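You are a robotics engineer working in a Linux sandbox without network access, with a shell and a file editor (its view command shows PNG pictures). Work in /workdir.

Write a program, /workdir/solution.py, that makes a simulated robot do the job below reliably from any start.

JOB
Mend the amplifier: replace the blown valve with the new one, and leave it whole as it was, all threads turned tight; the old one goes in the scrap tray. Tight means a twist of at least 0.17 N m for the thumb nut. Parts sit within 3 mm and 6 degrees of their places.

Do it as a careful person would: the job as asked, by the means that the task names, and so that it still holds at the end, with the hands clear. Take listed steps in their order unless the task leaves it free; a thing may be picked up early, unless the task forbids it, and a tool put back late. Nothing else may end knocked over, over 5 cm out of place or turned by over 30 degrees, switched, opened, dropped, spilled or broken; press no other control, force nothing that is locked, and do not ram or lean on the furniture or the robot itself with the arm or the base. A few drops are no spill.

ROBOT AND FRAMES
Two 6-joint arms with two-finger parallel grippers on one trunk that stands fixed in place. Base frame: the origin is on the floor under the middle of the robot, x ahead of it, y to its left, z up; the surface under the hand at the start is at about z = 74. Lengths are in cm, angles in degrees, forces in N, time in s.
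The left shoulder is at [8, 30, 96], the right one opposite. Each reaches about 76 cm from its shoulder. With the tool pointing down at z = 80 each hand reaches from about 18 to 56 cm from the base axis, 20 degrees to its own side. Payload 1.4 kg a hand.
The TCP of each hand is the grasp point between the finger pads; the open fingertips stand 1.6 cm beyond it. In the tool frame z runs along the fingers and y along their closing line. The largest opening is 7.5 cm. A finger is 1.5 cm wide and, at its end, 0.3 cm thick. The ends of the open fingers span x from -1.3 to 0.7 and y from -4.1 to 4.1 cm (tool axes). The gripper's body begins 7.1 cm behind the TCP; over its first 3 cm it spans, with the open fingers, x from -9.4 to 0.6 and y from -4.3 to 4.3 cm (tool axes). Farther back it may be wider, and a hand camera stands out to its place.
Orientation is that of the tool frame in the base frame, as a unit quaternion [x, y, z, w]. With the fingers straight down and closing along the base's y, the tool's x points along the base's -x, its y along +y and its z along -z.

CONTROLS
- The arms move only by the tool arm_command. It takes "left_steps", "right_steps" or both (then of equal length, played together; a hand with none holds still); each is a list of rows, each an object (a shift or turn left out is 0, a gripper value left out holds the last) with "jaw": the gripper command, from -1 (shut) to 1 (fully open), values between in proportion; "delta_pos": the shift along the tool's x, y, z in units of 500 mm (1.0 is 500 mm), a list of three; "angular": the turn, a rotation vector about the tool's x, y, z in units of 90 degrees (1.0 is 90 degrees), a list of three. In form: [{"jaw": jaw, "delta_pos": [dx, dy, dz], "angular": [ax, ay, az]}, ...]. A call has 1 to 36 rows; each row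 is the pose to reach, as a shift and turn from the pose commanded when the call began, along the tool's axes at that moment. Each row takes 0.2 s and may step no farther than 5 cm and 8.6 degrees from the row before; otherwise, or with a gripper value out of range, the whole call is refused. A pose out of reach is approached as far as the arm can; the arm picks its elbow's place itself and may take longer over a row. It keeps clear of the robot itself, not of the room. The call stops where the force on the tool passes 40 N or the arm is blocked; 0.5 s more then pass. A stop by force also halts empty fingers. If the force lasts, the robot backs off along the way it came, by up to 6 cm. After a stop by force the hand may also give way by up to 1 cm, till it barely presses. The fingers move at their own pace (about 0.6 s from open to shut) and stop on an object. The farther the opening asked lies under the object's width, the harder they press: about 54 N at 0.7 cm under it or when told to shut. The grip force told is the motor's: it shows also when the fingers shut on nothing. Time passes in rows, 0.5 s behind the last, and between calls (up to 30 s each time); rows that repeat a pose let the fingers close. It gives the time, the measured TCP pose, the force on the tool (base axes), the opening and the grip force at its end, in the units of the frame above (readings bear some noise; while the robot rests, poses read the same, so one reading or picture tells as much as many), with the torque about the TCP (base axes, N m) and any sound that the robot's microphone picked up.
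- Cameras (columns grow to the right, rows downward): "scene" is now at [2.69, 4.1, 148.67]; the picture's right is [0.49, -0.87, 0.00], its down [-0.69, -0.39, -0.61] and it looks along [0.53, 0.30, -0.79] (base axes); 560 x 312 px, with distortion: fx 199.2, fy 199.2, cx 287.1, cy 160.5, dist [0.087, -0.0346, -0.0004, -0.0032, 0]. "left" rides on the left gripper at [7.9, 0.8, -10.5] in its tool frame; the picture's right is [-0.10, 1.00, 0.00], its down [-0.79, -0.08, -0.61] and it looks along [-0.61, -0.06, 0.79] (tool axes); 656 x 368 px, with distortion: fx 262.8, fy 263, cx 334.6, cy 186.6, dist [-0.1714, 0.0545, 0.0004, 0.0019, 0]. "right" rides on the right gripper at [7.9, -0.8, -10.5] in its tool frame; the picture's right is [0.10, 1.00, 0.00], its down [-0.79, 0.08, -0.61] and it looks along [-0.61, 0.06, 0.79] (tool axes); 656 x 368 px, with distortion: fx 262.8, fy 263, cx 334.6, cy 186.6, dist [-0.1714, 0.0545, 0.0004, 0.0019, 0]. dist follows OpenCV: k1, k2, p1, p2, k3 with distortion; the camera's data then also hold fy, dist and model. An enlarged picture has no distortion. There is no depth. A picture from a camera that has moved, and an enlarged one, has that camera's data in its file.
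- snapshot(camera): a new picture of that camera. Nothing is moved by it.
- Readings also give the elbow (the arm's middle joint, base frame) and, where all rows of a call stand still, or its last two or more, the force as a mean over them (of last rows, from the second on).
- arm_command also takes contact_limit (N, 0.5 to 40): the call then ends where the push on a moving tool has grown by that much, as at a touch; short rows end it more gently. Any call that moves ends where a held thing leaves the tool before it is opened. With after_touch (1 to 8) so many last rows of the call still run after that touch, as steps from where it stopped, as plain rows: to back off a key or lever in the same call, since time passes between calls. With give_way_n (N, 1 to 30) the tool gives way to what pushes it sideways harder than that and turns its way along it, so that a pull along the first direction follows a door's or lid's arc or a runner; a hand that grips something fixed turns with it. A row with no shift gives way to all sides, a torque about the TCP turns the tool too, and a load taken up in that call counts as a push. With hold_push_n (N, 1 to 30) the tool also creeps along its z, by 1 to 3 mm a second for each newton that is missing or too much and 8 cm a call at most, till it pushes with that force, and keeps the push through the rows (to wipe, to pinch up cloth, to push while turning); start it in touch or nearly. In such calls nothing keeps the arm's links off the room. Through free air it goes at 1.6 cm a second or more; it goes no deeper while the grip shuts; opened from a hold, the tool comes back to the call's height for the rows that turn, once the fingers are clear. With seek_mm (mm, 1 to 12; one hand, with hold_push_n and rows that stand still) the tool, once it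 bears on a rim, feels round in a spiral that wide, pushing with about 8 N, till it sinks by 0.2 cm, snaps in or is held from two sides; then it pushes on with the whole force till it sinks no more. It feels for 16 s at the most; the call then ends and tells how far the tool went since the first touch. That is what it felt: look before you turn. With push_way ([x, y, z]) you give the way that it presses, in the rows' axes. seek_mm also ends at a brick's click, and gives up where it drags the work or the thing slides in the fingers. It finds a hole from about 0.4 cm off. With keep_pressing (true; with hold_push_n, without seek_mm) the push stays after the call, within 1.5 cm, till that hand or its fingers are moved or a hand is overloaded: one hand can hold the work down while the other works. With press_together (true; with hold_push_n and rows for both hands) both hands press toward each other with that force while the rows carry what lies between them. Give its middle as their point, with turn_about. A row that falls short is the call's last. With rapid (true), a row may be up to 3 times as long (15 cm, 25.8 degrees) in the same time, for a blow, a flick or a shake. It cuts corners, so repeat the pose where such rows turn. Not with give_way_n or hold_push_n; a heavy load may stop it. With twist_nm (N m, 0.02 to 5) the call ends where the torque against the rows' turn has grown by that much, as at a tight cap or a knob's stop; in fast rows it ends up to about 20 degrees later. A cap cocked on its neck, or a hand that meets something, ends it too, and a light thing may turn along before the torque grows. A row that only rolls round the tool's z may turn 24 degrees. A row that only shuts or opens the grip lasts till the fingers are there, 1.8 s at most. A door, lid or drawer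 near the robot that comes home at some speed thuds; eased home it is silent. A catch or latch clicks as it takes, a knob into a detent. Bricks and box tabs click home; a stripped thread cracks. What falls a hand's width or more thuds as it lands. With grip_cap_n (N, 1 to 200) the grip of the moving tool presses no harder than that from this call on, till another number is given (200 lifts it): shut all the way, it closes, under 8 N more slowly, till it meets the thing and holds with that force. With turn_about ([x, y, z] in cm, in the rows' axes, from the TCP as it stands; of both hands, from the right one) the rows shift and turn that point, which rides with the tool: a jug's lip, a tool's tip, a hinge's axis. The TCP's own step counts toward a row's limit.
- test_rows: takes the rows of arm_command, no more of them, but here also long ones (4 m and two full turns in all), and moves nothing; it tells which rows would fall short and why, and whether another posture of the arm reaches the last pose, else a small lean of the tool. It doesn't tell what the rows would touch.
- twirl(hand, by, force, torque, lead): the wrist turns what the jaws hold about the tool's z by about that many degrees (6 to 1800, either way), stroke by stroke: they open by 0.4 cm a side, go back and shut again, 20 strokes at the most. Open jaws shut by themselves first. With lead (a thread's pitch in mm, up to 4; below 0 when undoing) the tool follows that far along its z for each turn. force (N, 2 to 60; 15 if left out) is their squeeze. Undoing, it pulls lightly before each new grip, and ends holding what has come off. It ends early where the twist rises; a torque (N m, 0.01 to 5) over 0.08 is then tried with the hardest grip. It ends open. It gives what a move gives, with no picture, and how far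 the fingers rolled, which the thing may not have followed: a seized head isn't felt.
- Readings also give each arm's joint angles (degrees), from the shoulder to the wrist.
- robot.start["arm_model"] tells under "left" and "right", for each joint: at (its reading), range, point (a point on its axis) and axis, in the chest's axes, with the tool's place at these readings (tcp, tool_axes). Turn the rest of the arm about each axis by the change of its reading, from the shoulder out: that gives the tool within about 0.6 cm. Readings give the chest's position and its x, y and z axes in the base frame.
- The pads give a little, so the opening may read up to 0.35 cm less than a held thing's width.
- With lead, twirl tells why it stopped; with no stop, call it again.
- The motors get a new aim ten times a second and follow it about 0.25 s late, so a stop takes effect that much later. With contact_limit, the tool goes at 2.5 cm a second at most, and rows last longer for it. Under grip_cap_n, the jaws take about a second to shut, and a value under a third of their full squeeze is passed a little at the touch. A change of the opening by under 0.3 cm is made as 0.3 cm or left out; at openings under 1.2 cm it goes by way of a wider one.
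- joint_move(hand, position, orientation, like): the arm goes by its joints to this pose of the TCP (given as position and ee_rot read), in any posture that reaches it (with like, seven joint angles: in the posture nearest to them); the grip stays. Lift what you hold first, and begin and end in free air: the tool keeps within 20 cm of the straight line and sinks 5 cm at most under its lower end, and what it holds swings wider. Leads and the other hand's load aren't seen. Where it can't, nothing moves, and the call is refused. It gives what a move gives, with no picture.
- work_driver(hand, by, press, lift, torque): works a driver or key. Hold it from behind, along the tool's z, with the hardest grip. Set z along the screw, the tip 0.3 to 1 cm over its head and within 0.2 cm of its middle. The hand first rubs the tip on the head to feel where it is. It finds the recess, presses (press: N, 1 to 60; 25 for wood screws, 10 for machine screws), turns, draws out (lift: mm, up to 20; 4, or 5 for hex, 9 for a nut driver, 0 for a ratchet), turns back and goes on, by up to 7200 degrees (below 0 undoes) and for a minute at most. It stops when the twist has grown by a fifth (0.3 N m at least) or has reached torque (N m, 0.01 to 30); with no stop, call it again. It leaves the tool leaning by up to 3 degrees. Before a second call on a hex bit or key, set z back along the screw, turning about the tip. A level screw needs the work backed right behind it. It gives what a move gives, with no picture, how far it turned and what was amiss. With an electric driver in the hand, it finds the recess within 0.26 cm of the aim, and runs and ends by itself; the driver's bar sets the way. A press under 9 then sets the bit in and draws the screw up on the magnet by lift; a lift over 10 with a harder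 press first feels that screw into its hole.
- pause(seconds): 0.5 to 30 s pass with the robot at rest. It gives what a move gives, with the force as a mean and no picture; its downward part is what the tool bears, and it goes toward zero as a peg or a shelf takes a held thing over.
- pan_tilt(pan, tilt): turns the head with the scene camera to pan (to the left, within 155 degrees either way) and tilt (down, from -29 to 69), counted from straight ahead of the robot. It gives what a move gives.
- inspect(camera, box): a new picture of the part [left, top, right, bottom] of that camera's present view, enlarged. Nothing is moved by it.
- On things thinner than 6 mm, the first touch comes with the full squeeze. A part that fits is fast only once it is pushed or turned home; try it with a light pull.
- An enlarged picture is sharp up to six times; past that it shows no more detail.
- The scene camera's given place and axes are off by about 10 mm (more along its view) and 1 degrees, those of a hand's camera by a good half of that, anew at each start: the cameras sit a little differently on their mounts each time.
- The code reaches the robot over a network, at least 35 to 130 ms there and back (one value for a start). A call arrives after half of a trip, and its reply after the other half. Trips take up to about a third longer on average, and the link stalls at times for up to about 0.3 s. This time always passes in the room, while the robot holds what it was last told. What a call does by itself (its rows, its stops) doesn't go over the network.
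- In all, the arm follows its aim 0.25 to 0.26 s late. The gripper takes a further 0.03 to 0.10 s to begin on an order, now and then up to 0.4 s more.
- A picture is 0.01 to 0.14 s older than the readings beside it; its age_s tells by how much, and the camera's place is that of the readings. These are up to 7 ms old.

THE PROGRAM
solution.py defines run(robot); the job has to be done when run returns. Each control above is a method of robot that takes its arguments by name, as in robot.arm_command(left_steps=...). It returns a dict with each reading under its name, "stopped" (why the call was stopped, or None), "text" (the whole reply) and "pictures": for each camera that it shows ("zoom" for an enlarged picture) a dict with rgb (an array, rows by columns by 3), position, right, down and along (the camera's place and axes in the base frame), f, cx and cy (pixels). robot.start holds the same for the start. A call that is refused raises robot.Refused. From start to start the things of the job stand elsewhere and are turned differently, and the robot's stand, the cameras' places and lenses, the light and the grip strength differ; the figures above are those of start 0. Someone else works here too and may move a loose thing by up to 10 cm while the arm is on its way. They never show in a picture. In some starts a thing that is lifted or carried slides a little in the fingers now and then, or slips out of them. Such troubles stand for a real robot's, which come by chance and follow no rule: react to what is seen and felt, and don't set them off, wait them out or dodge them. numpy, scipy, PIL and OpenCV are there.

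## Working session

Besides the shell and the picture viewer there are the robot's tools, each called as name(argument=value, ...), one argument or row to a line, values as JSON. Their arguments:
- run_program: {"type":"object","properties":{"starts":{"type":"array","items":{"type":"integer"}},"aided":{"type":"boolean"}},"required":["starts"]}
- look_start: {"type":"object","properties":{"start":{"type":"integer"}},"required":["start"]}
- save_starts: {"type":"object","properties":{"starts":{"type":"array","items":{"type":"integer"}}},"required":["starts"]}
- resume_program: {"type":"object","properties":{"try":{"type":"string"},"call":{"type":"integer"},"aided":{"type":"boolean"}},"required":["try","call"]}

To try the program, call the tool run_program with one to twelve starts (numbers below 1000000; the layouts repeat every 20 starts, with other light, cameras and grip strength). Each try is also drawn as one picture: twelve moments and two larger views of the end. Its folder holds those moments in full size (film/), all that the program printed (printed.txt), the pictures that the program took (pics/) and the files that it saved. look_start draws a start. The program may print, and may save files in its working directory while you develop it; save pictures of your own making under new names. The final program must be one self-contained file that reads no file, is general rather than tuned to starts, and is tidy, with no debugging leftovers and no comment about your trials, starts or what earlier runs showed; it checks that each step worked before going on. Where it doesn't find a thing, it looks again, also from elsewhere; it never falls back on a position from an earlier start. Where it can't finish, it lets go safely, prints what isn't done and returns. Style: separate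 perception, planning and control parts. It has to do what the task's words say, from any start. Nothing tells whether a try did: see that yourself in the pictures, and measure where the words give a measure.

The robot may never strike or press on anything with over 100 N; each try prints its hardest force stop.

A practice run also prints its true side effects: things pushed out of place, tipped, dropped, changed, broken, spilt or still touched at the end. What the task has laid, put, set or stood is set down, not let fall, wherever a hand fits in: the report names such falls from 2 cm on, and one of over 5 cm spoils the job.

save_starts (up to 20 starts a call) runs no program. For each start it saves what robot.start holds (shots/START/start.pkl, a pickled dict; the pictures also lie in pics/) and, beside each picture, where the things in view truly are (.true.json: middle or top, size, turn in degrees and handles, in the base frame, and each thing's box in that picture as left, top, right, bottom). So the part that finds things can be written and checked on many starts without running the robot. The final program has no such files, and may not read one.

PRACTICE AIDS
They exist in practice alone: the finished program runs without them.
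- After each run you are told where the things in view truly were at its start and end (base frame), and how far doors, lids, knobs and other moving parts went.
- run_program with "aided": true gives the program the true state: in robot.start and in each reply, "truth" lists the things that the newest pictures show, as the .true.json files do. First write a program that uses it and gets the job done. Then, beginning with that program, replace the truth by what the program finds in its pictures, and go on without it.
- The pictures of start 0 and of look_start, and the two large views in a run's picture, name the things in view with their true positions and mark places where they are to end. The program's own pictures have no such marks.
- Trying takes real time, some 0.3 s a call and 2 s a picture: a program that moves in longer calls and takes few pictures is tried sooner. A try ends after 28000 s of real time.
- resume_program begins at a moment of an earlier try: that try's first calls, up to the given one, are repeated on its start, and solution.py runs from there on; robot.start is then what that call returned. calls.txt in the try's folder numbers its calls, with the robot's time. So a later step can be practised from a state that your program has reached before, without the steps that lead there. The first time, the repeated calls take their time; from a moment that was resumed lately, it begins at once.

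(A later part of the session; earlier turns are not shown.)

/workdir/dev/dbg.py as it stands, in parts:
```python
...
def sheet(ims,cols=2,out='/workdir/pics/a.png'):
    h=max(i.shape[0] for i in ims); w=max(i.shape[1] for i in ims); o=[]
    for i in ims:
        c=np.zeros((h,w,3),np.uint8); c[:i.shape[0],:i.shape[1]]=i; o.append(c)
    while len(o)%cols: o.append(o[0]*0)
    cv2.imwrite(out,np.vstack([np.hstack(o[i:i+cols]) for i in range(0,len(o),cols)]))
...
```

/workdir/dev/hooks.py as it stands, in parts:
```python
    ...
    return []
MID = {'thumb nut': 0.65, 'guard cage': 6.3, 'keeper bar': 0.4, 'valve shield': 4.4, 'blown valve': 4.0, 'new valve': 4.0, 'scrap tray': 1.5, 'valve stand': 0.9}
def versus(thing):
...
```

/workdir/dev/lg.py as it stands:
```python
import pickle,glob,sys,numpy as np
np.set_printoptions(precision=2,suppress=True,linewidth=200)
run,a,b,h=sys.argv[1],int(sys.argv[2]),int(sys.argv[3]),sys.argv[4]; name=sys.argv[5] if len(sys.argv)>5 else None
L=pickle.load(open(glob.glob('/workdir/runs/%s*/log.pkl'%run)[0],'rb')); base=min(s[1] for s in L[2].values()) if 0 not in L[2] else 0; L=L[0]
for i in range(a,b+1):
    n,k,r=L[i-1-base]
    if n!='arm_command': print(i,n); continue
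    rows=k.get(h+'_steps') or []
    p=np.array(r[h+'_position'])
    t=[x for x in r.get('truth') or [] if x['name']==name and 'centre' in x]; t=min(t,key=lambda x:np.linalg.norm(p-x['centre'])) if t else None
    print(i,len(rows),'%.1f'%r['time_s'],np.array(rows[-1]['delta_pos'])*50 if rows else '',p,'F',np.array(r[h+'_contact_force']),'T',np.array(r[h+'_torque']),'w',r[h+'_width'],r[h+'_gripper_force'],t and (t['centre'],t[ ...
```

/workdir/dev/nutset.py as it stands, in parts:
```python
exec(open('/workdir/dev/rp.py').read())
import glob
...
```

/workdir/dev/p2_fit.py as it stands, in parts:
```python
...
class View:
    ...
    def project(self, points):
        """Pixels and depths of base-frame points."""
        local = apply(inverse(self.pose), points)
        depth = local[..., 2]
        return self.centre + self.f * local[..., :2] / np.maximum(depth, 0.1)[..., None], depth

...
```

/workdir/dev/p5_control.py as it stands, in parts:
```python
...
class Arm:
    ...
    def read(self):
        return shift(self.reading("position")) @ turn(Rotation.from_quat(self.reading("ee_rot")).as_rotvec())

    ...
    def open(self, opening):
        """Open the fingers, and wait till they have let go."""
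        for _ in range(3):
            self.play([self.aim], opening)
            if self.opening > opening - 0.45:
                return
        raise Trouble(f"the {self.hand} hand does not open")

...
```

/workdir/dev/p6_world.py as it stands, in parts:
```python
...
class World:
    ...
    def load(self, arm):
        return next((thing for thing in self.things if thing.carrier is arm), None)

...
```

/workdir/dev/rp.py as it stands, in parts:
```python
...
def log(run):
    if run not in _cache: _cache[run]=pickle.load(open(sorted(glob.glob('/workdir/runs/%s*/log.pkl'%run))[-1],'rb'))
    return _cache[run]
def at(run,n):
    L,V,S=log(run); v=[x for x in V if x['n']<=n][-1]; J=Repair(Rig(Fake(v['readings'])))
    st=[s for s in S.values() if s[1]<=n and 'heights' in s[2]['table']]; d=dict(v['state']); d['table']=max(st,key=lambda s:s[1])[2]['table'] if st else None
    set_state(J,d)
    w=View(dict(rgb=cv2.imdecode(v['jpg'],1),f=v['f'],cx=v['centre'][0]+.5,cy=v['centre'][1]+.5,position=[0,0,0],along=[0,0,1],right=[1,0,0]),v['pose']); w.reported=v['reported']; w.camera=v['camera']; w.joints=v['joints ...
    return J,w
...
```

```bash
cd /workdir/dev; for s in 2 8 4 14; do echo "=== $s"; grep "DROP\|TROUBLE\|found \|rescue(thumb nut) ->\|release\|look_closely\|stopped\|sight_load" /workdir/runs/027_start$s/trace.txt | sed 's/  */ /g; s/thumb nut/nut/g' | cut -c1-130 | head -34; done
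```

```text
=== 2
 96 160.0 == DROP 0
 110 178.7 look_closely(nut) -> nut at [38.8 30.89 74.66] err [-1. 0.09 0.06] tilt 180.0/180 
 114 183.0 found nut at [38.8 30.89 74.66] err [-1. 0.09 0.06] tilt 180.0/180
 114 183.0 rescue(nut) -> (left cost 53 open 3.8 pinch [-0.07 0.16 0.55] tilt 35,@[44.1 41.3 75.6]) cpu 2.3
 116 189.0 rescue(nut) -> (left cost 53 open 3.8 pinch [-0.07 0.16 0.55] tilt 35,@[44.1 41.3 75.6]) cpu 2.2
 118 192.4 rescue(nut) -> (left cost 53 open 3.8 pinch [-0.04 0.17 0.55] tilt 35,@[44.2 41.6 75.6]) cpu 2.3
 120 196.3 rescue(nut) -> (left cost 53 open 3.8 pinch [-0.1 0.14 0.55] tilt 35,@[44.1 41.3 75.6]) cpu 2.3
 122 199.6 rescue(nut) -> (left cost 53 open 3.8 pinch [-0.11 0.13 0.55] tilt 35,@[44.2 41.6 75.6]) cpu 2.4
 133 216.1 sight_load(left, nut) -> nut at [45.11 42. 80.27] err [-0.69 0.5 0.07] tilt 94.9/95 
 139 224.0 release(left, nut) -> nut at [45.39 42.14 75.3 ] err [-0.71 0.54 0.1 ] tilt 92.7/90 
 141 227.3 look_closely(nut) -> nut at [44.87 41.84 75.23] err [-1.23 0.24 0.03] tilt 90.0/90 
 141 227.3 rescue(nut) -> (left cost 28 open 4.7 pinch [-0.27 0.05 0.93] tilt 27,@[46.3 41.5 74.5]) 
 152 242.1 sight_load(left, nut) -> nut at [46.32 41.67 79.89] err [-0.58 0.37 0.09] tilt 15.0/32 
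 157 248.9 release(left, nut) -> nut at [46.74 41.63 75.02] err [-0.46 -0.07 0.42] tilt 14.2/0 
 159 252.8 look_closely(nut) -> nut at [45.98 41.94 74.67] err [-1.22 0.24 0.07] tilt 0.0/0 
 168 263.7 sight_load(left, nut) -> nut at [45.9 41.82 78.76] err [-0.8 0.32 -0.04] tilt 0.5/0 
 170 269.6 == DROP 1
 189 303.3 look_closely(nut) -> nut at [38.59 43.56 74.66] err [-6.11 4.06 0.06] tilt 180.0/180 
 192 303.3 look_closely(nut) -> nut at [90.35 13.08 74.67] err [ 44.75 0.18 -15.93] tilt 0.0/0 
 197 312.1 look_closely(nut) -> nut at [90.54 12.11 74.67] err [ 44.94 -0.79 -15.93] tilt 0.0/0 
 201 322.2 look_closely(nut) -> nut at [43.51 39.77 74.66] err [-1.19 0.27 0.06] tilt 180.0/180 
 205 326.8 found nut at [43.51 39.77 74.66] err [-1.19 0.27 0.06] tilt 180.0/180
 205 326.8 rescue(nut) -> (left cost 53 open 3.8 pinch [0. 0.17 0.55] tilt 35,@[53.2 43.1 75.6]) cpu 1.9
 207 332.2 rescue(nut) -> (left cost 53 open 3.8 pinch [0.11 0.13 0.55] tilt 35,@[53.2 43. 75.6]) cpu 1.7
 209 335.5 rescue(nut) -> (left cost 53 open 3.8 pinch [0. 0.17 0.55] tilt 35,@[53.2 43.1 75.6]) cpu 1.7
 211 338.8 rescue(nut) -> (left cost 53 open 3.8 pinch [0.09 0.15 0.55] tilt 35,@[53.2 43.1 75.6]) cpu 1.8
 213 341.8 rescue(nut) -> (left cost 53 open 3.8 pinch [0.14 0.1 0.55] tilt 35,@[53.2 43. 75.6]) cpu 1.8
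 215 344.8 rescue(nut) -> (left cost 53 open 3.8 pinch [0.13 0.11 0.55] tilt 35,@[53.2 43. 75.6]) cpu 1.8
 226 361.9 sight_load(left, nut) -> nut at [54.17 43.12 80.43] err [-0.63 0.32 0.13] tilt 94.9/95 
 232 369.8 release(left, nut) -> nut at [54.31 43.37 75.35] err [-0.59 0.47 0.15] tilt 93.7/90 
 234 371.9 look_closely(nut) -> nut at [53.81 43.42 75.23] err [-1.09 0.52 0.03] tilt 90.0/90 
 234 371.9 rescue(nut) -> (left cost 46 open 3.8 pinch [0. 0. 0.8] tilt 15,@[52.5 42.9 75.5]) 
 245 383.4 sight_load(left, nut) -> nut at [53.03 42.92 79.84] err [-0.67 0.32 0.04] tilt 90.7/91 
 251 391.1 release(left, nut) -> nut at [53.24 43.07 75.17] err [-0.76 0.47 -0.03] tilt 90.0/90 
=== 8
 96 164.6 == DROP 0
 110 187.1 look_closely(nut) -> nut at [38.1 9.73 74.67] err [0.3 0.13 0.07] tilt 0.0/0 
 114 193.5 found nut at [38.1 9.73 74.67] err [0.3 0.13 0.07] tilt 0.0/0
 126 210.1 sight_load(left, nut) -> nut at [37.81 9.66 78.7 ] err [ 0.41 -0.04 -0. ] tilt 0.8/1 
 129 224.9 == DROP 1
 143 246.2 look_closely(nut) -> nut at [43.33 48.85 74.67] err [-0.27 0.45 0.07] tilt 0.0/0 
 147 252.4 found nut at [43.33 48.85 74.67] err [-0.27 0.45 0.07] tilt 0.0/0
 156 263.6 sight_load(left, nut) -> nut at [43.2 49.1 78.66] err [0. 0.8 0.06] tilt 0.7/1 
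 158 273.8 == DROP 2
 196 341.2 look_closely(nut) -> nut at [ 50.31 -35.72 74.66] err [ 4.31 -56.72 -15.94] tilt 180.0/0 
 200 350.4 look_closely(nut) -> nut at [ 49.82 -35.71 74.66] err [ 3.82 -56.71 -15.94] tilt 180.0/0 
 204 355.0 found nut at [ 49.82 -35.71 74.66] err [ 3.82 -56.71 -15.94] tilt 180.0/0
 204 355.0 rescue(nut) -> (right cost 53 open 3.8 pinch [0. 0.17 0.55] tilt 35,@[ 48.6 -21.3 75.6]) 
 211 363.4 !! TROUBLE the nut is not where it was
 236 396.4 look_closely(nut) -> nut at [92.3 10.05 74.67] err [ 46.3 -10.95 -15.93] tilt 0.0/0 
 248 433.9 look_closely(nut) -> nut at [ 50.15 -35.67 74.66] err [ 4.15 -56.67 -15.94] tilt 180.0/0 
 254 445.9 look_closely(nut) -> nut at [ 49.17 -35.9 75.23] err [ 3.17 -56.9 -15.37] tilt 90.0/0 
 258 450.9 found nut at [ 49.17 -35.9 75.23] err [ 3.17 -56.9 -15.37] tilt 90.0/0
 258 450.9 rescue(nut) -> (right cost 46 open 3.8 pinch [0. 0. 0.8] tilt 25,@[ 44. -25.5 75.5]) 
 265 459.5 !! TROUBLE the nut is not where it was
 290 492.9 look_closely(nut) -> nut at [92.31 10.05 74.67] err [ 46.31 -10.95 -15.93] tilt 0.0/0 
 302 530.3 look_closely(nut) -> nut at [ 50.21 -35.67 74.66] err [ 4.21 -56.67 -15.94] tilt 180.0/0 
 308 542.2 look_closely(nut) -> nut at [ 49.63 -34.94 75.23] err [ 3.63 -55.94 -15.37] tilt 90.0/0 
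 312 546.8 found nut at [ 49.63 -34.94 75.23] err [ 3.63 -55.94 -15.37] tilt 90.0/0
 312 546.8 rescue(nut) -> (right cost 7 open 3.8 pinch [-0. -0. 0.8] tilt 45,@[ 44. -26.3 74.4]) 
 317 551.9 !! TROUBLE the nut is not where it was
 354 647.3 look_closely(nut) -> nut at [ 50.11 -35.59 74.66] err [ 4.11 -56.59 -15.94] tilt 180.0/0 
 360 659.0 look_closely(nut) -> nut at [ 49.16 -35.72 75.23] err [ 3.16 -56.72 -15.37] tilt 90.0/0 
 364 663.8 found nut at [ 49.16 -35.72 75.23] err [ 3.16 -56.72 -15.37] tilt 90.0/0
 364 663.8 rescue(nut) -> (right cost 46 open 3.8 pinch [0. 0. 0.8] tilt 15,@[ 48.3 -20.9 75.5]) 
 371 672.0 !! TROUBLE the nut is not where it was
=== 4
 152 227.9 == DROP 0
 166 252.2 look_closely(nut) -> nut at [56.81 7.24 74.66] err [-0.59 1.54 0.06] tilt 180.0/180 
 170 257.4 found nut at [56.81 7.24 74.66] err [-0.59 1.54 0.06] tilt 180.0/180
 170 257.4 rescue(nut) -> (left cost 55 open 3.8 pinch [-0.03 0.17 0.55] tilt 35,@[48.7 7. 75.6]) 
 172 262.9 rescue(nut) -> (left cost 54 open 3.8 pinch [-0.06 0.16 0.55] tilt 35,@[48.7 7. 75.6]) 
 174 264.6 rescue(nut) -> (left cost 54 open 3.8 pinch [-0.11 0.13 0.55] tilt 35,@[48.7 7. 75.6]) 
 178 266.4 rescue(nut) -> (left cost 55 open 3.8 pinch [0. 0.17 0.55] tilt 35,@[48.7 7. 75.6]) 
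 180 273.0 rescue(nut) -> (left cost 55 open 3.8 pinch [-0.04 0.17 0.55] tilt 35,@[48.7 7. 75.6]) 
 192 289.1 sight_load(left, nut) -> nut at [49.9 6.95 80.18] err [-0.1 1.25 -0.02] tilt 94.9/95 
 198 297.4 release(left, nut) -> nut at [49.89 6.85 75.34] err [-0.11 1.55 0.14] tilt 93.5/90 
 200 299.5 look_closely(nut) -> nut at [49.54 6.66 75.23] err [-0.46 1.36 0.03] tilt 90.0/90 
 200 299.5 rescue(nut) -> (left cost 46 open 3.8 pinch [0. 0. 0.8] tilt 15,@[48. 7.1 75.5]) 
 211 312.2 sight_load(left, nut) -> nut at [48.83 7.03 79.52] err [-0.07 1.03 -0.18] tilt 90.2/90 
 217 320.2 release(left, nut) -> nut at [48.84 6.93 74.94] err [-0.16 1.13 -0.26] tilt 90.0/90 
 219 324.7 look_closely(nut) -> nut at [48.68 7. 75.23] err [-0.32 1.2 0.03] tilt 90.0/90 
 219 324.7 rescue(nut) -> (left cost 46 open 3.8 pinch [0. 0. 0.8] tilt 10,@[48.8 7.5 75.5]) 
 231 344.8 sight_load(left, nut) -> nut at [48.26 7.01 79.47] err [-0.44 0.81 -0.23] tilt 90.7/91 
 237 353.0 release(left, nut) -> nut at [48.49 6.79 74.97] err [-0.51 0.89 -0.23] tilt 90.6/90 
 239 360.7 look_closely(nut) -> nut at [48.64 7.12 75.23] err [-0.36 1.22 0.03] tilt 90.0/90 
 239 360.7 rescue(nut) -> (right cost 17 open 4.7 pinch [0. 0. 0.8] tilt 45,@[45.8 3.9 74.4]) 
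 251 389.1 sight_load(right, nut) -> nut at [45.82 3.81 79.41] err [-0.08 1.41 -0.19] tilt 10.5/31 
 256 396.1 release(right, nut) -> nut at [45.81 3.77 74.98] err [0.31 1.67 0.38] tilt 10.3/0 
 259 410.1 look_closely(nut) -> nut at [45.2 3.14 74.67] err [-0.3 1.04 0.07] tilt 0.0/0 
 275 434.0 sight_load(right, nut) -> nut at [45.93 3. 79.17] err [0.43 1. 0.07] tilt 0.9/1 
 277 441.0 == DROP 1
 293 464.8 look_closely(nut) -> nut at [ 22.24 -12.58 74.67] err [0.14 0.52 0.07] tilt 0.0/0 
 297 471.6 found nut at [ 22.24 -12.58 74.67] err [0.14 0.52 0.07] tilt 0.0/0
 305 485.2 sight_load(right, nut) -> nut at [ 22.24 -12.28 78.61] err [ 0.34 0.92 -0.19] tilt 1.1/0 
 307 494.0 == DROP 2
 321 517.0 look_closely(nut) -> nut at [57.02 9.45 74.66] err [-0.68 1.55 0.06] tilt 180.0/180 
 325 522.1 found nut at [57.02 9.45 74.66] err [-0.68 1.55 0.06] tilt 180.0/180
 325 522.1 rescue(nut) -> (left cost 55 open 3.8 pinch [-0.01 0.17 0.55] tilt 35,@[48.7 7. 75.6]) 
 327 527.6 rescue(nut) -> (left cost 55 open 3.8 pinch [-0.07 0.16 0.55] tilt 35,@[48.6 6.8 75.6]) 
 329 529.3 rescue(nut) -> (left cost 54 open 3.8 pinch [-0.09 0.15 0.55] tilt 35,@[48.7 7. 75.6]) 
=== 14
 92 158.8 == DROP 0
 106 177.6 look_closely(nut) -> nut at [51.89 35.04 75.23] err [-1.41 0.44 0.03] tilt 90.0/90 
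 110 181.9 found nut at [51.89 35.04 75.23] err [-1.41 0.44 0.03] tilt 90.0/90
 110 181.9 rescue(nut) -> (left cost 29 open 4.7 pinch [-0.26 0.07 0.93] tilt 29,@[46.3 31. 74.5]) 
 112 185.8 rescue(nut) -> (left cost 23 open 4.2 pinch [-0.26 0.09 0.93] tilt 32,@[46. 30.5 74.5]) 
 124 200.9 sight_load(left, nut) -> nut at [45.95 30.53 79.25] err [-1.35 0.43 0.25] tilt 15.8/26 
 129 207.7 release(left, nut) -> nut at [46.31 30.58 74.99] err [-1.39 0.18 0.39] tilt 14.7/0 
 131 211.7 look_closely(nut) -> nut at [46.19 30.79 74.67] err [-1.51 0.39 0.07] tilt 0.0/0 
 142 222.9 sight_load(left, nut) -> nut at [46.43 30.93 78.48] err [-1.07 0.53 -0.12] tilt 1.2/1 
 144 226.9 == DROP 1
 157 235.9 look_closely(nut) -> nut at [97.7 20.62 74.67] err [ 54.4 18.02 -15.93] tilt 0.0/0 
 161 243.9 look_closely(nut) -> nut at [97.74 19.76 74.67] err [ 54.44 17.16 -15.93] tilt 0.0/0 
 167 252.1 look_closely(nut) -> nut at [97.97 21.44 74.67] err [ 54.67 18.84 -15.93] tilt 0.0/0 
 193 364.6 look_closely(nut) -> nut at [ 52.29 -45.8 75.23] err [ 8.99 -48.4 -15.37] tilt 90.0/0 
 201 369.9 !! TROUBLE cannot find the nut
 213 387.9 look_closely(nut) -> nut at [97.21 20.42 75.23] err [ 53.91 17.82 -15.37] tilt 90.0/0 
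 217 396.2 look_closely(nut) -> nut at [97.73 19.77 74.67] err [ 54.43 17.17 -15.93] tilt 0.0/0 
 222 403.6 look_closely(nut) -> nut at [97.98 21.44 74.67] err [ 54.68 18.84 -15.93] tilt 0.0/0 
 248 514.0 look_closely(nut) -> nut at [ 52.31 -45.85 75.23] err [ 9.01 -48.45 -15.37] tilt 90.0/0 
 257 519.2 !! TROUBLE cannot find the nut
 269 537.0 look_closely(nut) -> nut at [97.29 20.44 75.23] err [ 53.99 17.84 -15.37] tilt 90.0/0 
 273 545.3 look_closely(nut) -> nut at [97.69 19.74 74.67] err [ 54.39 17.14 -15.93] tilt 0.0/0 
 279 554.1 look_closely(nut) -> nut at [97.99 21.44 74.67] err [ 54.69 18.84 -15.93] tilt 0.0/0 
 305 669.2 look_closely(nut) -> nut at [ 52.31 -45.82 75.23] err [ 9.01 -48.42 -15.37] tilt 90.0/0 
 314 674.6 !! TROUBLE cannot find the nut
 326 692.5 look_closely(nut) -> nut at [97.68 20.65 74.67] err [ 54.38 18.05 -15.93] tilt 0.0/0 
 330 701.3 look_closely(nut) -> nut at [97.67 19.74 74.67] err [ 54.37 17.14 -15.93] tilt 0.0/0 
 336 709.8 look_closely(nut) -> nut at [97.54 21.24 75.23] err [ 54.24 18.64 -15.37] tilt 90.0/0 
 362 817.0 look_closely(nut) -> nut at [ 52.27 -45.79 75.23] err [ 8.97 -48.39 -15.37] tilt 90.0/0 
 370 822.3 !! TROUBLE cannot find the nut
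```

```bash
cd /workdir/dev; export OMP_NUM_THREADS=1; for s in 2 4; do echo "=== $s"; grep "DROP\|TROUBLE\|found \|rescue(thumb nut) ->\|release\|stopped" /workdir/runs/027_start$s/trace.txt | sed 's/  */ /g; s/thumb nut/nut/g' | cut -c1-110 | awk '$1>250' | grep -v "cost 5[345]" | head -24; done
cat > t.py <<'E'
exec(open('/workdir/dev/rp.py').read())
ims=[]
for r,ns in (('027_start8',(164,165,166,167,196,200,211)),('027_start14',(157,193))):
  L,V,S=log(r); print([v['n'] for v in V if 158<v['n']<215])
  for n in ns:
    J,w=at(r,n); im=(255*(w.rgb/255)**.8).astype(np.uint8)[...,::-1].copy(); cv2.putText(im,'%s %d'%(r,w.n),(2,12),0,0.5,(255,0,0),1)
    px,d=w.project(np.array([38.7,30.8,74.6]))
    if r[-1]=='8' and d>0: cv2.circle(im,tuple(int(v) for v in px),int(4*w.f/d),(0,255,0),1)
    ims.append(im)
sheet(ims,3)
E
python3 t.py
```

```text
=== 2
 251 391.1 release(left, nut) -> nut at [53.24 43.07 75.17] err [-0.76 0.47 -0.03] tilt 90.0/90 
 253 396.0 rescue(nut) -> (left cost 46 open 3.8 pinch [0. 0. 0.8] tilt 10,@[52.9 43.5 75.5]) 
 268 420.2 release(left, nut) -> nut at [52.97 42.87 75.18] err [-0.93 0.17 -0.02] tilt 89.9/90 
 270 427.9 rescue(nut) -> (left cost 46 open 3.8 pinch [0. 0. 0.8] tilt 0,@[52.8 43.7 75.5]) 
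 288 454.3 release(left, nut) -> nut at [53.03 43. 75.1 ] err [-0.97 0.2 -0.1 ] tilt 90.1/90 
 290 461.9 rescue(nut) -> (left cost 46 open 3.8 pinch [0. 0. 0.8] tilt 0,@[52.8 43.7 75.5]) 
 305 486.0 release(left, nut) -> nut at [53.33 43.05 75.42] err [-0.87 0.25 0.22] tilt 90.2/90 
 307 493.6 rescue(nut) -> (left cost 46 open 3.8 pinch [0. 0. 0.8] tilt 0,@[52.8 43.7 75.5]) 
 326 520.9 release(left, nut) -> nut at [53.14 43.04 75.27] err [-0.96 0.24 0.07] tilt 90.3/90 
 328 528.5 rescue(nut) -> (left cost 46 open 3.8 pinch [0. 0. 0.8] tilt 0,@[52.8 43.7 75.5]) 
 347 555.7 release(left, nut) -> nut at [52.94 43.13 75.15] err [-1.06 0.43 -0.05] tilt 90.2/90 
 349 563.4 !! TROUBLE cannot get the nut in hand
 359 570.8 found nut at [52.95 43.29 75.23] err [-1.05 0.59 0.03] tilt 90.0/90
 359 570.8 rescue(nut) -> (left cost 46 open 3.8 pinch [0. 0. 0.8] tilt 0,@[43.3 41.5 75.5]) 
 377 597.1 release(left, nut) -> nut at [44.1 41.31 75.11] err [-0.9 0.41 -0.09] tilt 89.9/90 
 379 600.4 rescue(nut) -> (left cost 20 open 4.2 pinch [-0.26 -0.07 0.93] tilt 29,@[44.7 41.9 74.5]) 
 396 624.7 release(left, nut) -> nut at [45.25 42.03 75.03] err [-0.55 0.73 0.43] tilt 14.2/0 
 409 647.5 == DROP 2
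 476 798.2 !! TROUBLE cannot find the nut
 551 975.6 !! TROUBLE cannot find the nut
 613 1132.8 !! TROUBLE cannot find the nut
 675 1274.5 !! TROUBLE cannot find the nut
=== 4
 256 396.1 release(right, nut) -> nut at [45.81 3.77 74.98] err [0.31 1.67 0.38] tilt 10.3/0 
 277 441.0 == DROP 1
 297 471.6 found nut at [ 22.24 -12.58 74.67] err [0.14 0.52 0.07] tilt 0.0/0
 307 494.0 == DROP 2
 325 522.1 found nut at [57.02 9.45 74.66] err [-0.68 1.55 0.06] tilt 180.0/180
 347 553.2 release(left, nut) -> nut at [49.43 7.05 75.48] err [-0.07 1.55 0.28] tilt 94.8/90 
 349 556.7 rescue(nut) -> (left cost 46 open 3.8 pinch [0. 0. 0.8] tilt 10,@[48.8 7.5 75.5]) 
 368 585.7 release(left, nut) -> nut at [48.53 6.77 74.99] err [-0.47 0.87 -0.21] tilt 90.5/90 
 370 593.6 rescue(nut) -> (right cost 17 open 4.7 pinch [0. 0. 0.8] tilt 45,@[45.8 3.9 74.4]) 
 388 630.4 release(right, nut) -> nut at [45.8 3.8 74.97] err [0.4 1.7 0.37] tilt 10.4/0 
 409 676.8 == DROP 3
 427 708.6 found nut at [26.85 -9.78 74.66] err [0.25 0.72 0.06] tilt 180.0/180
 441 742.9 !! TROUBLE something keeps the fingers from the nut
 451 754.9 found nut at [26.73 -9.6 74.66] err [0.13 0.9 0.06] tilt 180.0/180
 457 770.1 !! TROUBLE something keeps the fingers from the nut
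 467 783.5 found nut at [26.7 -9.67 74.66] err [0.1 0.83 0.06] tilt 180.0/180
 492 836.1 release(right, nut) -> nut at [ 52.32 -29.08 74.99] err [ 1.32 0.52 -0.21] tilt 94.8/90 
 494 839.2 rescue(nut) -> (right cost 47 open 3.8 pinch [0. 0. 0.8] tilt 35,@[ 51.3 -29.1 75.5]) 
 496 841.7 rescue(nut) -> (right cost 47 open 3.8 pinch [0. 0. 0.8] tilt 30,@[ 51.3 -29.1 75.5]) 
 498 843.6 rescue(nut) -> (right cost 47 open 3.8 pinch [0. 0. 0.8] tilt 35,@[ 51.3 -29.1 75.5]) 
 500 845.7 rescue(nut) -> (right cost 47 open 3.8 pinch [0. 0. 0.8] tilt 30,@[ 51.3 -29.1 75.5]) 
 502 847.6 rescue(nut) -> (right cost 47 open 3.8 pinch [0. 0. 0.8] tilt 30,@[ 51.3 -29.1 75.5]) 
 504 850.5 rescue(nut) -> (right cost 47 open 3.8 pinch [0. 0. 0.8] tilt 30,@[ 51.3 -29.1 75.5]) 
 506 852.4 rescue(nut) -> (right cost 47 open 3.8 pinch [0. 0. 0.8] tilt 35,@[ 51.3 -29.1 75.5]) 
[165, 168, 169, 170, 171, 172, 175, 176, 177, 178, 181, 182, 183, 184, 186, 187, 189, 191, 194, 196, 197, 200, 204, 206, 207, 208, 209, 210, 211]
[160, 161, 162, 163, 166, 167, 168, 170, 171, 172, 174, 175, 176, 179, 181, 182, 183, 184, 185, 188, 189, 191, 193, 194, 195, 197, 198, 199, 200, 201, 207, 210, 211, 212, 213]
```

View /workdir/pics/a.png

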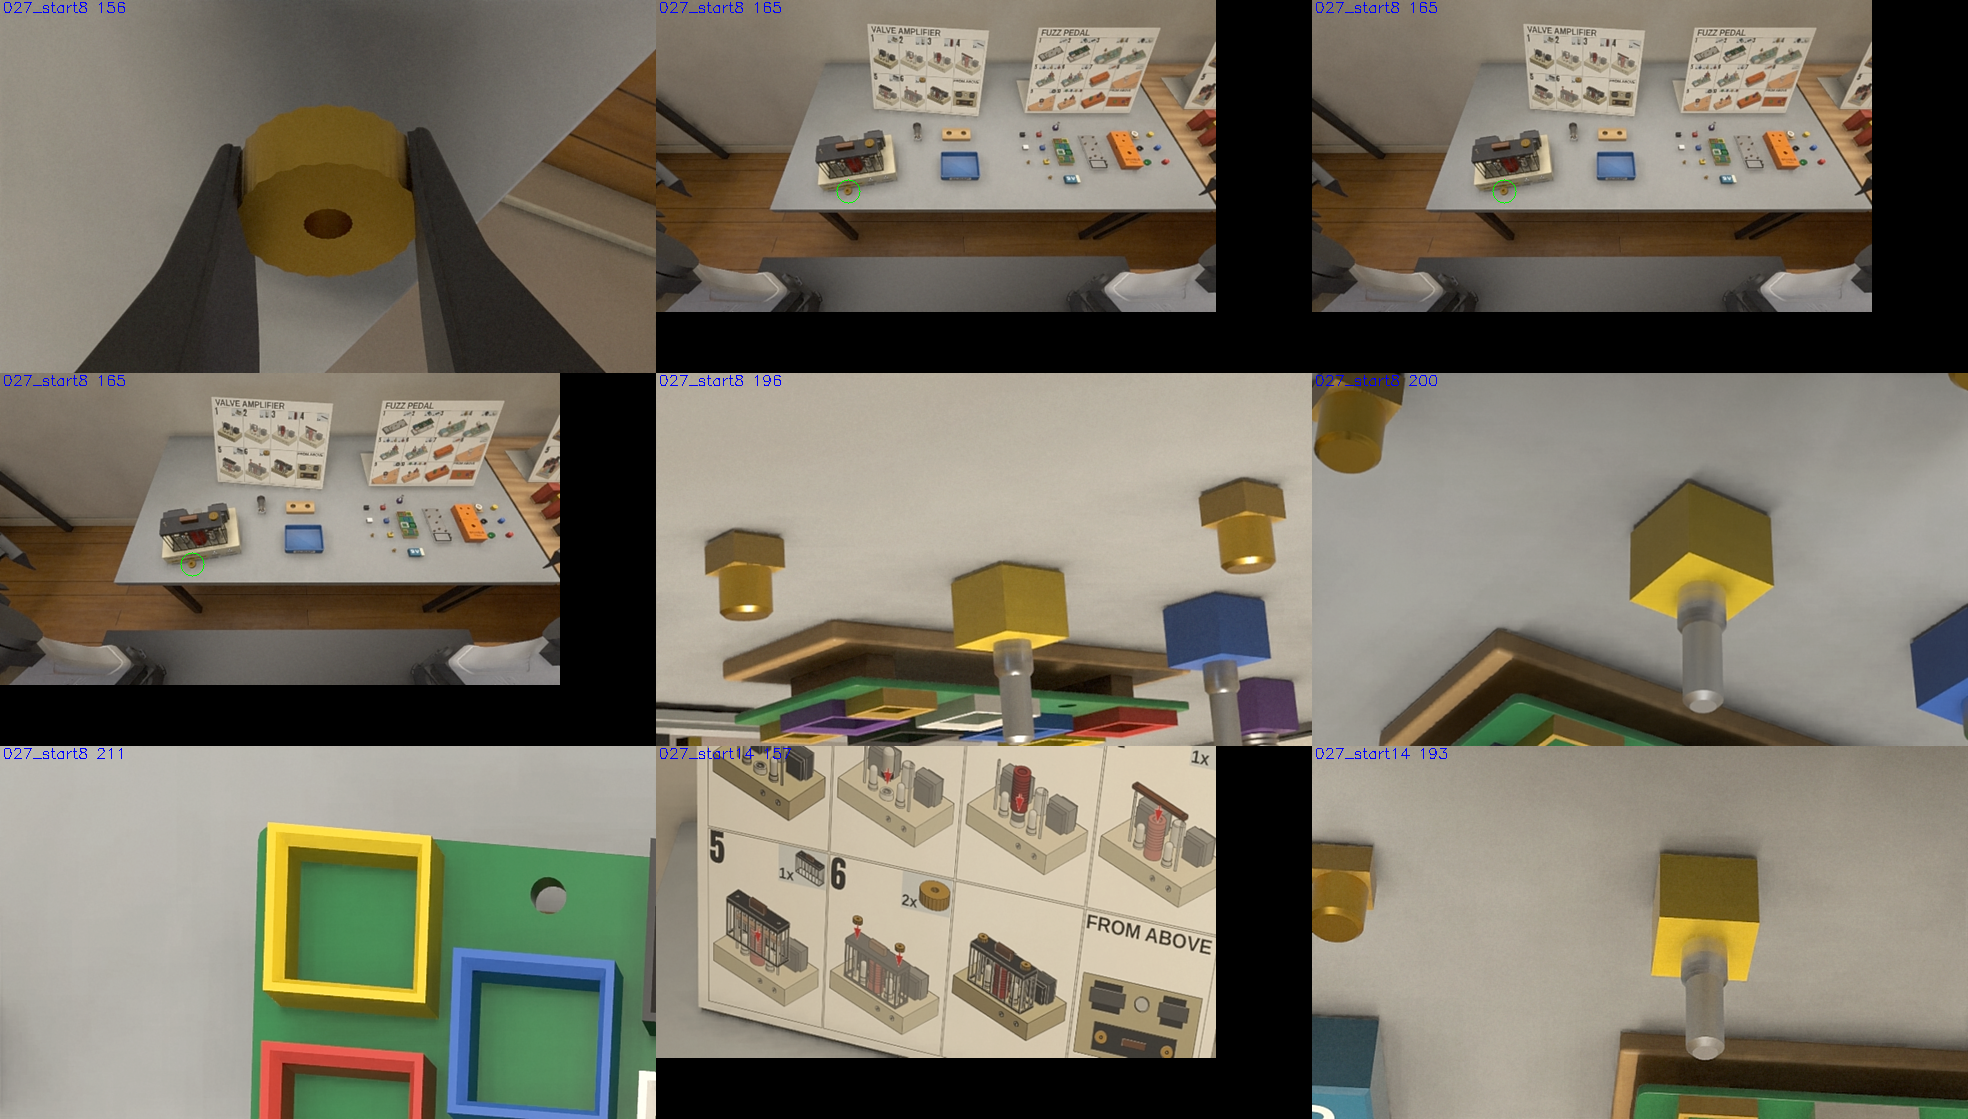

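```bash
cd /workdir/runs; ls | tr '\n' ' '; echo; grep -l "left the tool" */calls.txt */trace.txt */printed.txt 2>/dev/null; for f in $(grep -l "left the tool" */trace.txt); do echo == $f; grep -n -B5 -m1 "left the tool" $f | sed 's/  */ /g' | cut -c1-150; done; for d in */; do if [ -f $d/trace.txt ]; then echo -n "$d $(grep -c '== step' $d/trace.txt) steps $(grep -c TROUBLE $d/trace.txt) tr; "; fi; done
```

```text
002_start1 003_start3 004_start0 005_start0 006_start0 007_start0 008_start0 009_start0 010_start0 011_start0 012_start0 013_start0 014_start0 015_start0 016_start21 016_start22 016_start23 016_start24 016_start25 016_start26 016_start27 016_start28 016_start29 016_start30 017_start30 017_start31 017_start32 017_start33 017_start34 017_start35 017_start36 017_start37 017_start38 017_start39 017_start40 018_start0 019_start0 020_start14 020_start2 020_start6 020_start7 021_start14 021_start3 021_start6 021_start7 022_start14 022_start3 022_start6 022_start7 023_start10 023_start3 023_start6 023_start7 024_start10 024_start2 024_start4 024_start8 025_start12 025_start2 025_start4 025_start8 026_start25 026_start31 026_start38 026_start40 027_start14 027_start2 027_start4 027_start8 
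020_start2/trace.txt
020_start7/trace.txt
023_start10/trace.txt
023_start3/trace.txt
023_start6/trace.txt
026_start40/trace.txt
015_start0/printed.txt
020_start2/printed.txt
020_start7/printed.txt
023_start10/printed.txt
023_start3/printed.txt
023_start6/printed.txt
026_start40/printed.txt
== 020_start2/trace.txt
127- 120 316.5 stroke (325,435.00,30) w 2.33 tz -0.06 F [-7.8 4.1 -0.1] thumb nut at [44.89 12.99 91.21] err [-0.71 0.09 -0.09] tilt 0.0/0
128- 122 319.1 comes_off() -> False 
129- 123 324.7 stroke (325,545,30) w 2.33 tz -0.11 F [ 3.7 -1.8 0.4] thumb nut at [44.89 12.99 91.21] err [-0.71 0.09 -0.09] tilt 0.0/0
130- 124 330.0 stroke (325,435.00,30) w 2.33 tz -0.13 F [ 6.3 -3.1 0.3] thumb nut at [44.89 12.99 91.21] err [-0.71 0.09 -0.09] tilt 0.0/1
131- 126 332.6 comes_off() -> False 
132: 127 338.2 !! stopped: stopped in row 19 (left hand): the held thing left the tool; the commanded pose is now the measured one
== 020_start7/trace.txt
64- 56 123.0 stroke (325,530,30) w 2.34 tz -0.07 F [ 5.6 -3.7 2.7] thumb nut at [48.98 18.43 91.05] err [ 0.78 -0.27 -0.05] tilt 0.0/0
65- 57 129.6 stroke (325,530,30) w 2.30 tz 0.01 F [-1.2 -0.8 0.8] thumb nut at [48.98 18.43 91.1 ] err [ 0.78 -0.27 0. ] tilt 0.0/0
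66- 58 135.7 stroke (325,530,30) w 2.40 tz -0.08 F [ 8.2 -3.3 3. ] thumb nut at [48.98 18.43 91.16] err [ 0.78 -0.27 -0.04] tilt 0.0/0
67- 59 0.0 observe_amplifier(view59) -> fit 0.88/416 
68- 60 142.2 stroke (325,530,30) w 2.40 tz -0.09 F [ 7.3 -2.8 3.4] thumb nut at [48.97 18.44 91.16] err [ 0.77 -0.26 -0.04] tilt 0.0/0
69: 61 147.7 !! stopped: stopped in row 20 (left hand): the held thing left the tool; the commanded pose is now the measured one
== 023_start10/trace.txt
480- 693 1065.5 close 35 width 2.35 grip 30.4
481- 694 1067.2 twist(35) -> 0.04 
482- 698 1074.9 stroke (40,15) off [ 0. 0.05 -0.02] w 2.43 tz 0.20 [(90.6, 164.0, 0)] h 0.00
483- 701 1079.4 close 35 width 2.35 grip 29.8
484- 702 1081.1 twist(35) -> 0.01 
485: 706 1089.7 !! stopped: stopped in row 12 (right hand): the held thing left the tool; the commanded pose is now the measured one
== 023_start3/trace.txt
104- 149 257.5 stroke (505,30) off [ 0.01 -0.06 0.15] w 2.33 tz -0.11 [(91.6, 31.0, 1)] h 0.60
105- 152 261.4 comes_off() -> True 
106- 152 261.4 transfer(thumb nut, .) -> l0 cost 0.4 
107- 152 261.4 bring(thumb nut, .)
108- 152 261.4 transfer(thumb nut, .) -> l0 cost 0.4 
109: 153 263.8 !! stopped: stopped in row 5 (left hand): the held thing left the tool; the commanded pose is now the measured one
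== 023_start6/trace.txt
106- 147 267.8 stroke (545,30) off [ 0.06 0.07 -0.09] w 2.35 tz -0.05 [(91.6, 42.0, 1)] h 0.60
107- 150 271.8 comes_off() -> True 
108- 150 271.8 transfer(thumb nut, .) -> l0 cost 0.4 
109- 150 271.8 bring(thumb nut, .)
110- 150 271.8 transfer(thumb nut, .) -> l0 cost 0.4 
111: 151 274.5 !! stopped: stopped in row 6 (left hand): the held thing left the tool; the commanded pose is now the measured one
== 026_start40/trace.txt
66- 70 114.0 stroke (535,30) off [ 0.25 0.16 -0.06] w 2.34 tz -0.10 [(91.0, -128.0, 0)] h 0.39
67- 73 120.7 stroke (535,30) off [-0.01 0.13 0.03] w 2.34 tz -0.11 [(91.1, 88.0, 0)] h 0.45
68- 76 127.5 stroke (535,30) off [ 0.1 -0.02 -0.01] w 2.34 tz -0.11 [(91.2, -56.0, 0)] h 0.51
69- 79 134.7 stroke (535,30) off [ 0.01 0.07 -0.04] w 2.32 tz -0.11 [(91.2, 160.0, 0)] h 0.57
70- 83 142.2 stroke (535,30) off [ 0.02 -0.04 0.06] w 2.34 tz -0.07 [(91.7, 16.0, 1)] h 0.60
71: 86 147.3 !! stopped: stopped in row 2 (left hand): the held thing left the tool; the commanded pose is now the measured one
020_start14/ 2 steps 4 tr; 020_start2/ 3 steps 4 tr; 020_start6/ 2 steps 4 tr; 020_start7/ 2 steps 4 tr; 021_start14/ 2 steps 0 tr; 021_start3/ 2 steps 0 tr; 021_start6/ 2 steps 0 tr; 021_start7/ 2 steps 0 tr; 022_start14/ 8 steps 3 tr; 022_start3/ 9 steps 3 tr; 022_start6/ 10 steps 3 tr; 022_start7/ 8 steps 3 tr; 023_start10/ 12 steps 5 tr; 023_start3/ 12 steps 6 tr; 023_start6/ 14 steps 1 tr; 023_start7/ 14 steps 1 tr; 024_start10/ 3 steps 0 tr; 024_start2/ 3 steps 0 tr; 024_start4/ 3 steps 0 tr; 024_start8/ 3 steps 0 tr; 025_start12/ 2 steps 3 tr; 025_start2/ 2 steps 4 tr; 025_start4/ 2 steps 3 tr; 025_start8/ 2 steps 1 tr; 026_start25/ 14 steps 2 tr; 026_start31/ 14 steps 0 tr; 026_start38/ 14 steps 0 tr; 026_start40/ 14 steps 2 tr; 027_start14/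 2 steps 4 tr; 027_start2/ 2 steps 5 tr; 027_start4/ 2 steps 3 tr; 027_start8/ 2 steps 4 tr; 
```

```bash
cd /workdir/dev; export OMP_NUM_THREADS=1; cat > slips.py <<'E'
import pickle,glob,sys,numpy as np
from scipy.spatial.transform import Rotation as R
np.set_printoptions(precision=2,suppress=True,linewidth=200)
NAMES=('thumb nut','guard cage','keeper bar','valve shield','blown valve','new valve')
for run in sys.argv[1:]:
  for f in sorted(glob.glob('/workdir/runs/%s*/log.pkl'%run)):
    L=pickle.load(open(f,'rb'))[0]; out=[]; held=0
    for h in ('left','right'):
      last=None
      for i,(n,k,r) in enumerate(L):
        if n!='arm_command' or not r.get('truth'): continue
        p=np.array(r[h+'_position']); Q=R.from_quat(r[h+'_ee_rot']).as_matrix()
        if r[h+'_gripper_force']<8 or r[h+'_width']<1:
            if last and 'left the tool' in str(r['stopped']) and h in r['stopped']: out.append('%d LEFT %s'%(i+1,last[0]))
            last=None; continue
        ts=[t for t in r['truth'] if t['name'] in NAMES and 'centre' in t and np.linalg.norm(p-t['centre'])<8 and abs(r[h+'_width']-{'thumb nut':2.35,'guard cage':4.75,'keeper bar':1.7,'valve shield':4,'blown valve':2.9,'new valve':2.9}[t['name']])<0.35]
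        if not ts: continue
        t=min(ts,key=lambda t:np.linalg.norm(p-t['centre'])); rel=Q.T@(t['centre']-p)
        if last and last[0]==t['name']:
            held+=r['time_s']-last[2]
            if np.linalg.norm(rel-last[1])>0.55: out.append('%d %s %s'%(i+1,t['name'].split()[1],np.round(rel-last[1],1)))
        last=(t['name'],rel,r['time_s'])
    print(f.split('/')[-2],'held %.0f'%held,'; '.join(out)[:330])
E
python3 slips.py 021 022 023 026; python3 lg.py 023_start3 149 154 left "thumb nut"; python3 lg.py 023_start6 147 152 left "thumb nut"
```

```text
021_start14 held 0 
021_start3 held 0 
021_start6 held 0 
021_start7 held 0 
022_start14 held 98 45 nut [-1.1 -0.7  0.1]; 81 nut [ 1.2  0.7 -0.2]; 83 nut [0.6 0.9 0.1]; 104 nut [-2.1 -0.9  0.3]; 145 nut [ 1.9  0.8 -0.4]; 147 nut [-0.6 -0.9 -0.1]; 169 cage [-0.5 -0.5 -0.2]; 189 bar [0.8 0.4 0.3]; 210 shield [-0.3 -0.7  0. ]; 236 valve [-1.6  1.1 -0.5]
022_start3 held 153 45 nut [ 0.6  0.3 -0.2]; 87 nut [-0.5 -0.2  0.1]; 89 nut [-0.2  0.7 -0.1]; 110 nut [ 1.1  0.5 -0.3]; 148 nut [-1.1 -0.4  0.2]; 150 nut [-0.3  0.5 -0.2]; 170 cage [0.2 1.3 0.3]; 279 valve [-0.7  0.3  0.7]
022_start6 held 347 110 nut [ 0.5  0.3 -0.2]; 151 nut [-0.6 -0.3  0.1]; 197 bar [-0.5 -0.3 -0. ]; 256 valve [-0.8  0.1 -0.4]; 310 valve [ 0.4  0.5 -0.1]; 372 shield [-0.6  0.  -0.2]; 373 shield [0.9 0.1 0.3]; 389 bar [ 1.1  0.2 -0. ]; 298 valve [ 1.   0.3 -0.2]
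022_start7 held 126 92 nut [-0.8 -0.3  0.3]; 110 nut [ 0.1 -0.1 -0.6]; 175 nut [0.8 0.8 1. ]; 176 nut [0.8 0.8 0.8]; 180 nut [0.7 0.6 0.7]; 181 nut [ 4.3 -0.   1.9]; 182 nut [-3.6 -0.1 -1.1]; 183 nut [-1.1  0.6 -0.6]; 258 shield [-0.6 -0.1  0.2]; 283 valve [ 0.5 -0.5 -0.7]; 293 valve [-0.1 -0.1  0.6]
023_start10 held 329 94 nut [ 0.5  0.4 -0.2]; 155 nut [ 0.4  0.5 -0.1]; 180 cage [-0.3 -0.   0.7]; 252 valve [0.1 0.6 0.5]; 271 valve [-0.1  0.4 -0.6]; 297 valve [ 0.5 -0.1  0.3]; 342 shield [ 0.8 -0.2  0.3]; 808 nut [ 0.5 -0.4 -0.1]
023_start3 held 241 45 nut [ 0.5  0.3 -0.1]; 89 nut [-0.6 -0.3  0.1]; 108 nut [ 1.1  0.8 -0.2]; 151 nut [-1.1 -0.6  0.3]; 153 LEFT thumb nut; 182 cage [0.4 1.4 0.1]; 225 shield [-0.4 -0.3  0.3]; 289 valve [-1.5 -0.1  0.5]; 347 shield [-0.5 -0.  -0.4]; 348 shield [0.9 0.1 0.4]; 398 cage [-0.4 -1.4 -0.3]; 413 cage [ 0.3 -0.1  0.5]
023_start6 held 340 109 nut [ 0.4  0.4 -0.1]; 149 nut [-0.6 -0.3  0.2]; 151 LEFT thumb nut; 198 bar [-0.8 -0.3  0.1]; 222 shield [-0.1  0.6  0. ]; 245 valve [-0.5  0.3 -0.5]; 277 valve [ 0.7 -0.3  0.9]; 334 shield [-0.5  0.1 -0.3]; 335 shield [0.8 0.  0.3]; 349 bar [ 0.9  0.3 -0.3]; 407 cage [ 0.  -0.6  0. ]; 450 nut [ 0.3 -0.4 -0.4]; 464 nut [-0.2
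023_start7 held 376 110 nut [0.6 0.1 0. ]; 170 nut [0.5 0.2 0. ]; 205 nut [0.5 0.3 0.4]; 206 nut [ 0.3 -0.3  0.5]; 207 nut [-1.  -0.  -0.4]; 208 nut [ 0.9 -0.3 -0.2]; 300 valve [-1.2 -0.1 -0.4]; 350 valve [-0.3  1.1  0.7]; 375 valve [-0.5  0.2 -0.4]; 376 valve [ 1.  -0.4  0.5]; 416 shield [-0.5 -0.  -0.4]; 417 shield [1.2 0.3 0.5]; 519 nut [ 0.3 -1
026_start25 held 392 88 nut [-0.2  1.2  0.5]; 107 nut [-1.2 -0.4  0.1]; 148 nut [ 1.1  0.4 -0.1]; 150 nut [ 0.7 -0.1  0.1]; 192 bar [ 0.6 -0.3 -0.3]; 214 shield [0.4 0.4 0.1]; 236 valve [0.2 1.5 0.8]; 275 valve [-0.8  0.6  0.7]; 318 valve [ 0.5 -1.4 -0.9]; 339 valve [ 0.2 -0.5  0.6]; 353 shield [-0.4 -0.6 -0. ]; 380 shield [ 0.9 -0.1  0.4]; 397 bar 
026_start31 held 355 53 nut [-0.8 -0.6  0.1]; 90 nut [ 1.   0.7 -0.2]; 112 nut [-1.2 -0.3  0.2]; 171 nut [ 1.   0.3 -0.2]; 195 cage [ 0.5 -1.1 -0.2]; 241 shield [-0.1 -0.7 -0. ]; 264 valve [-0.2  1.2  0.2]; 285 valve [ 0.3 -1.1 -0.2]; 305 valve [ 0.6  0.9 -0. ]; 390 shield [-0.   0.6  0. ]; 417 shield [ 0.9 -0.1  0.4]; 471 cage [-0.6  1.2  0.2]; 509
026_start38 held 309 50 nut [-0.7 -0.4  0. ]; 87 nut [ 0.7  0.4 -0.1]; 110 nut [-1.  -0.1  0.1]; 160 nut [ 0.8 -0.1 -0.2]; 162 nut [0.6 0.5 0.1]; 182 cage [-0.2 -0.6 -0.4]; 204 bar [ 0.5  0.1 -0.2]; 224 shield [0.4 0.4 0.1]; 249 valve [0.7 1.3 0.2]; 287 valve [ 1.9 -0.6 -0.4]; 318 shield [-0.5 -0.3 -0.1]; 350 shield [ 1.  -0.1  0.4]; 400 cage [0.2 0
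026_start40 held 396 85 nut [ 0.4  0.3 -0.1]; 86 LEFT thumb nut; 107 nut [ 0.5  0.3 -0.2]; 125 nut [-1.1 -0.2  0.2]; 162 nut [ 0.9  0.5 -0.2]; 164 nut [ 0.7  0.  -0.2]; 186 cage [ 0.1 -0.4 -0.4]; 208 bar [-0.3 -1.1  0.1]; 232 shield [0.4 0.8 0.1]; 256 valve [ 0.7 -0.2  0.3]; 287 valve [-0.7 -0.5  0.3]; 320 valve [-1.4  1.9 -0.5]; 345 valve [-0.2 -1.
149 11 257.5 [-0.7   0.16 -0.69] [39.64  4.41 92.69] F [-9.3  7.4 -3.2] T [-0.02 -0.09 -0.11] w 2.33 26.2 ([39.6, 4.0, 91.6], 31.0, 1)  
150 4 258.9 [-0.15 -0.13 -1.29] [39.92  4.26 94.23] F [ 5.2 -3.5  1.1] T [ 0.06 -0.01 -0.05] w 2.33 26.4 ([39.8, 3.8, 93.1], 31.0, 1)  
151 5 260.5 [-0.47  0.47 -0.08] [39.67  4.95 94.27] F [11.1 -8.   3.4] T [0.17 0.06 0.11] w 2.33 26.6 ([39.7, 4.0, 93.0], -74.0, 1)  
152 2 261.4 [-0.25 -0.07 -2.28] [39.62  5.06 96.75] F [-8.4  6.6 -5.5] T [-0.01 -0.11  0.09] w 2.33 26.8 ([39.6, 4.0, 95.5], -74.0, 1)  
153 19 263.8 [30.19 19.37 12.39] [ 46.28  21.16 102.31] F [-1.3  0.2 -0.3] T [-0.01 -0.01 -0.04] w 0.0 14.9 ([57.3, 18.8, 75.2], -175.0, 90) stopped in row 5 (left hand): the held thing left the tool; the commanded pose is now the measured one thud
154 1 264.6 [ 0. -0. -0.] [ 46.28  21.16 102.32] F [0.  0.1 0. ] T [-0.01 -0.01 -0.03] w 0.0 15.7 ([57.3, 18.8, 75.2], -175.0, 90)  
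147 12 267.8 [-0.83 -0.2  -0.63] [41.01 11.37 92.48] F [ 0.6  0.3 -1.4] T [-0.03 -0.14 -0.05] w 2.35 26.2 ([41.3, 11.3, 91.6], 42.0, 1)  
148 4 269.2 [-0.23  0.08 -1.28] [41.12 11.39 93.55] F [-1.4  1.  -1.8] T [ 0.02 -0.08  0.  ] w 2.35 26.7 ([41.3, 11.2, 92.7], 42.0, 1)  
149 5 270.8 [-0.63 -0.06 -0.06] [41.25 11.94 94.03] F [ 9.5 -4.1  2.3] T [0.08 0.12 0.1 ] w 2.35 26.0 ([41.3, 11.3, 93.1], -67.0, 1)  
150 2 271.8 [-0.28 -0.02 -2.29] [41.31 11.92 96.47] F [-8.7  3.6 -4.6] T [ 0.   -0.19  0.09] w 2.35 26.5 ([41.3, 11.2, 95.7], -67.0, 1)  
151 9 274.5 [  3.69 -17.79  15.81] [34.36  0.34 88.81] F [-0.2 -0.2  0.3] T [ 0.   -0.03  0.03] w 0.0 18.4 ([36.7, 0.6, 74.6], -39.0, 0) stopped in row 6 (left hand): the held thing left the tool; the commanded pose is now the measured one thud
152 1 275.3 [-0. -0.  0.] [34.37  0.35 88.79] F [ 0.6 -0.1  0.4] T [-0.02 -0.03  0.  ] w 0.0 18.0 ([36.7, 0.6, 74.6], -39.0, 0)  
```

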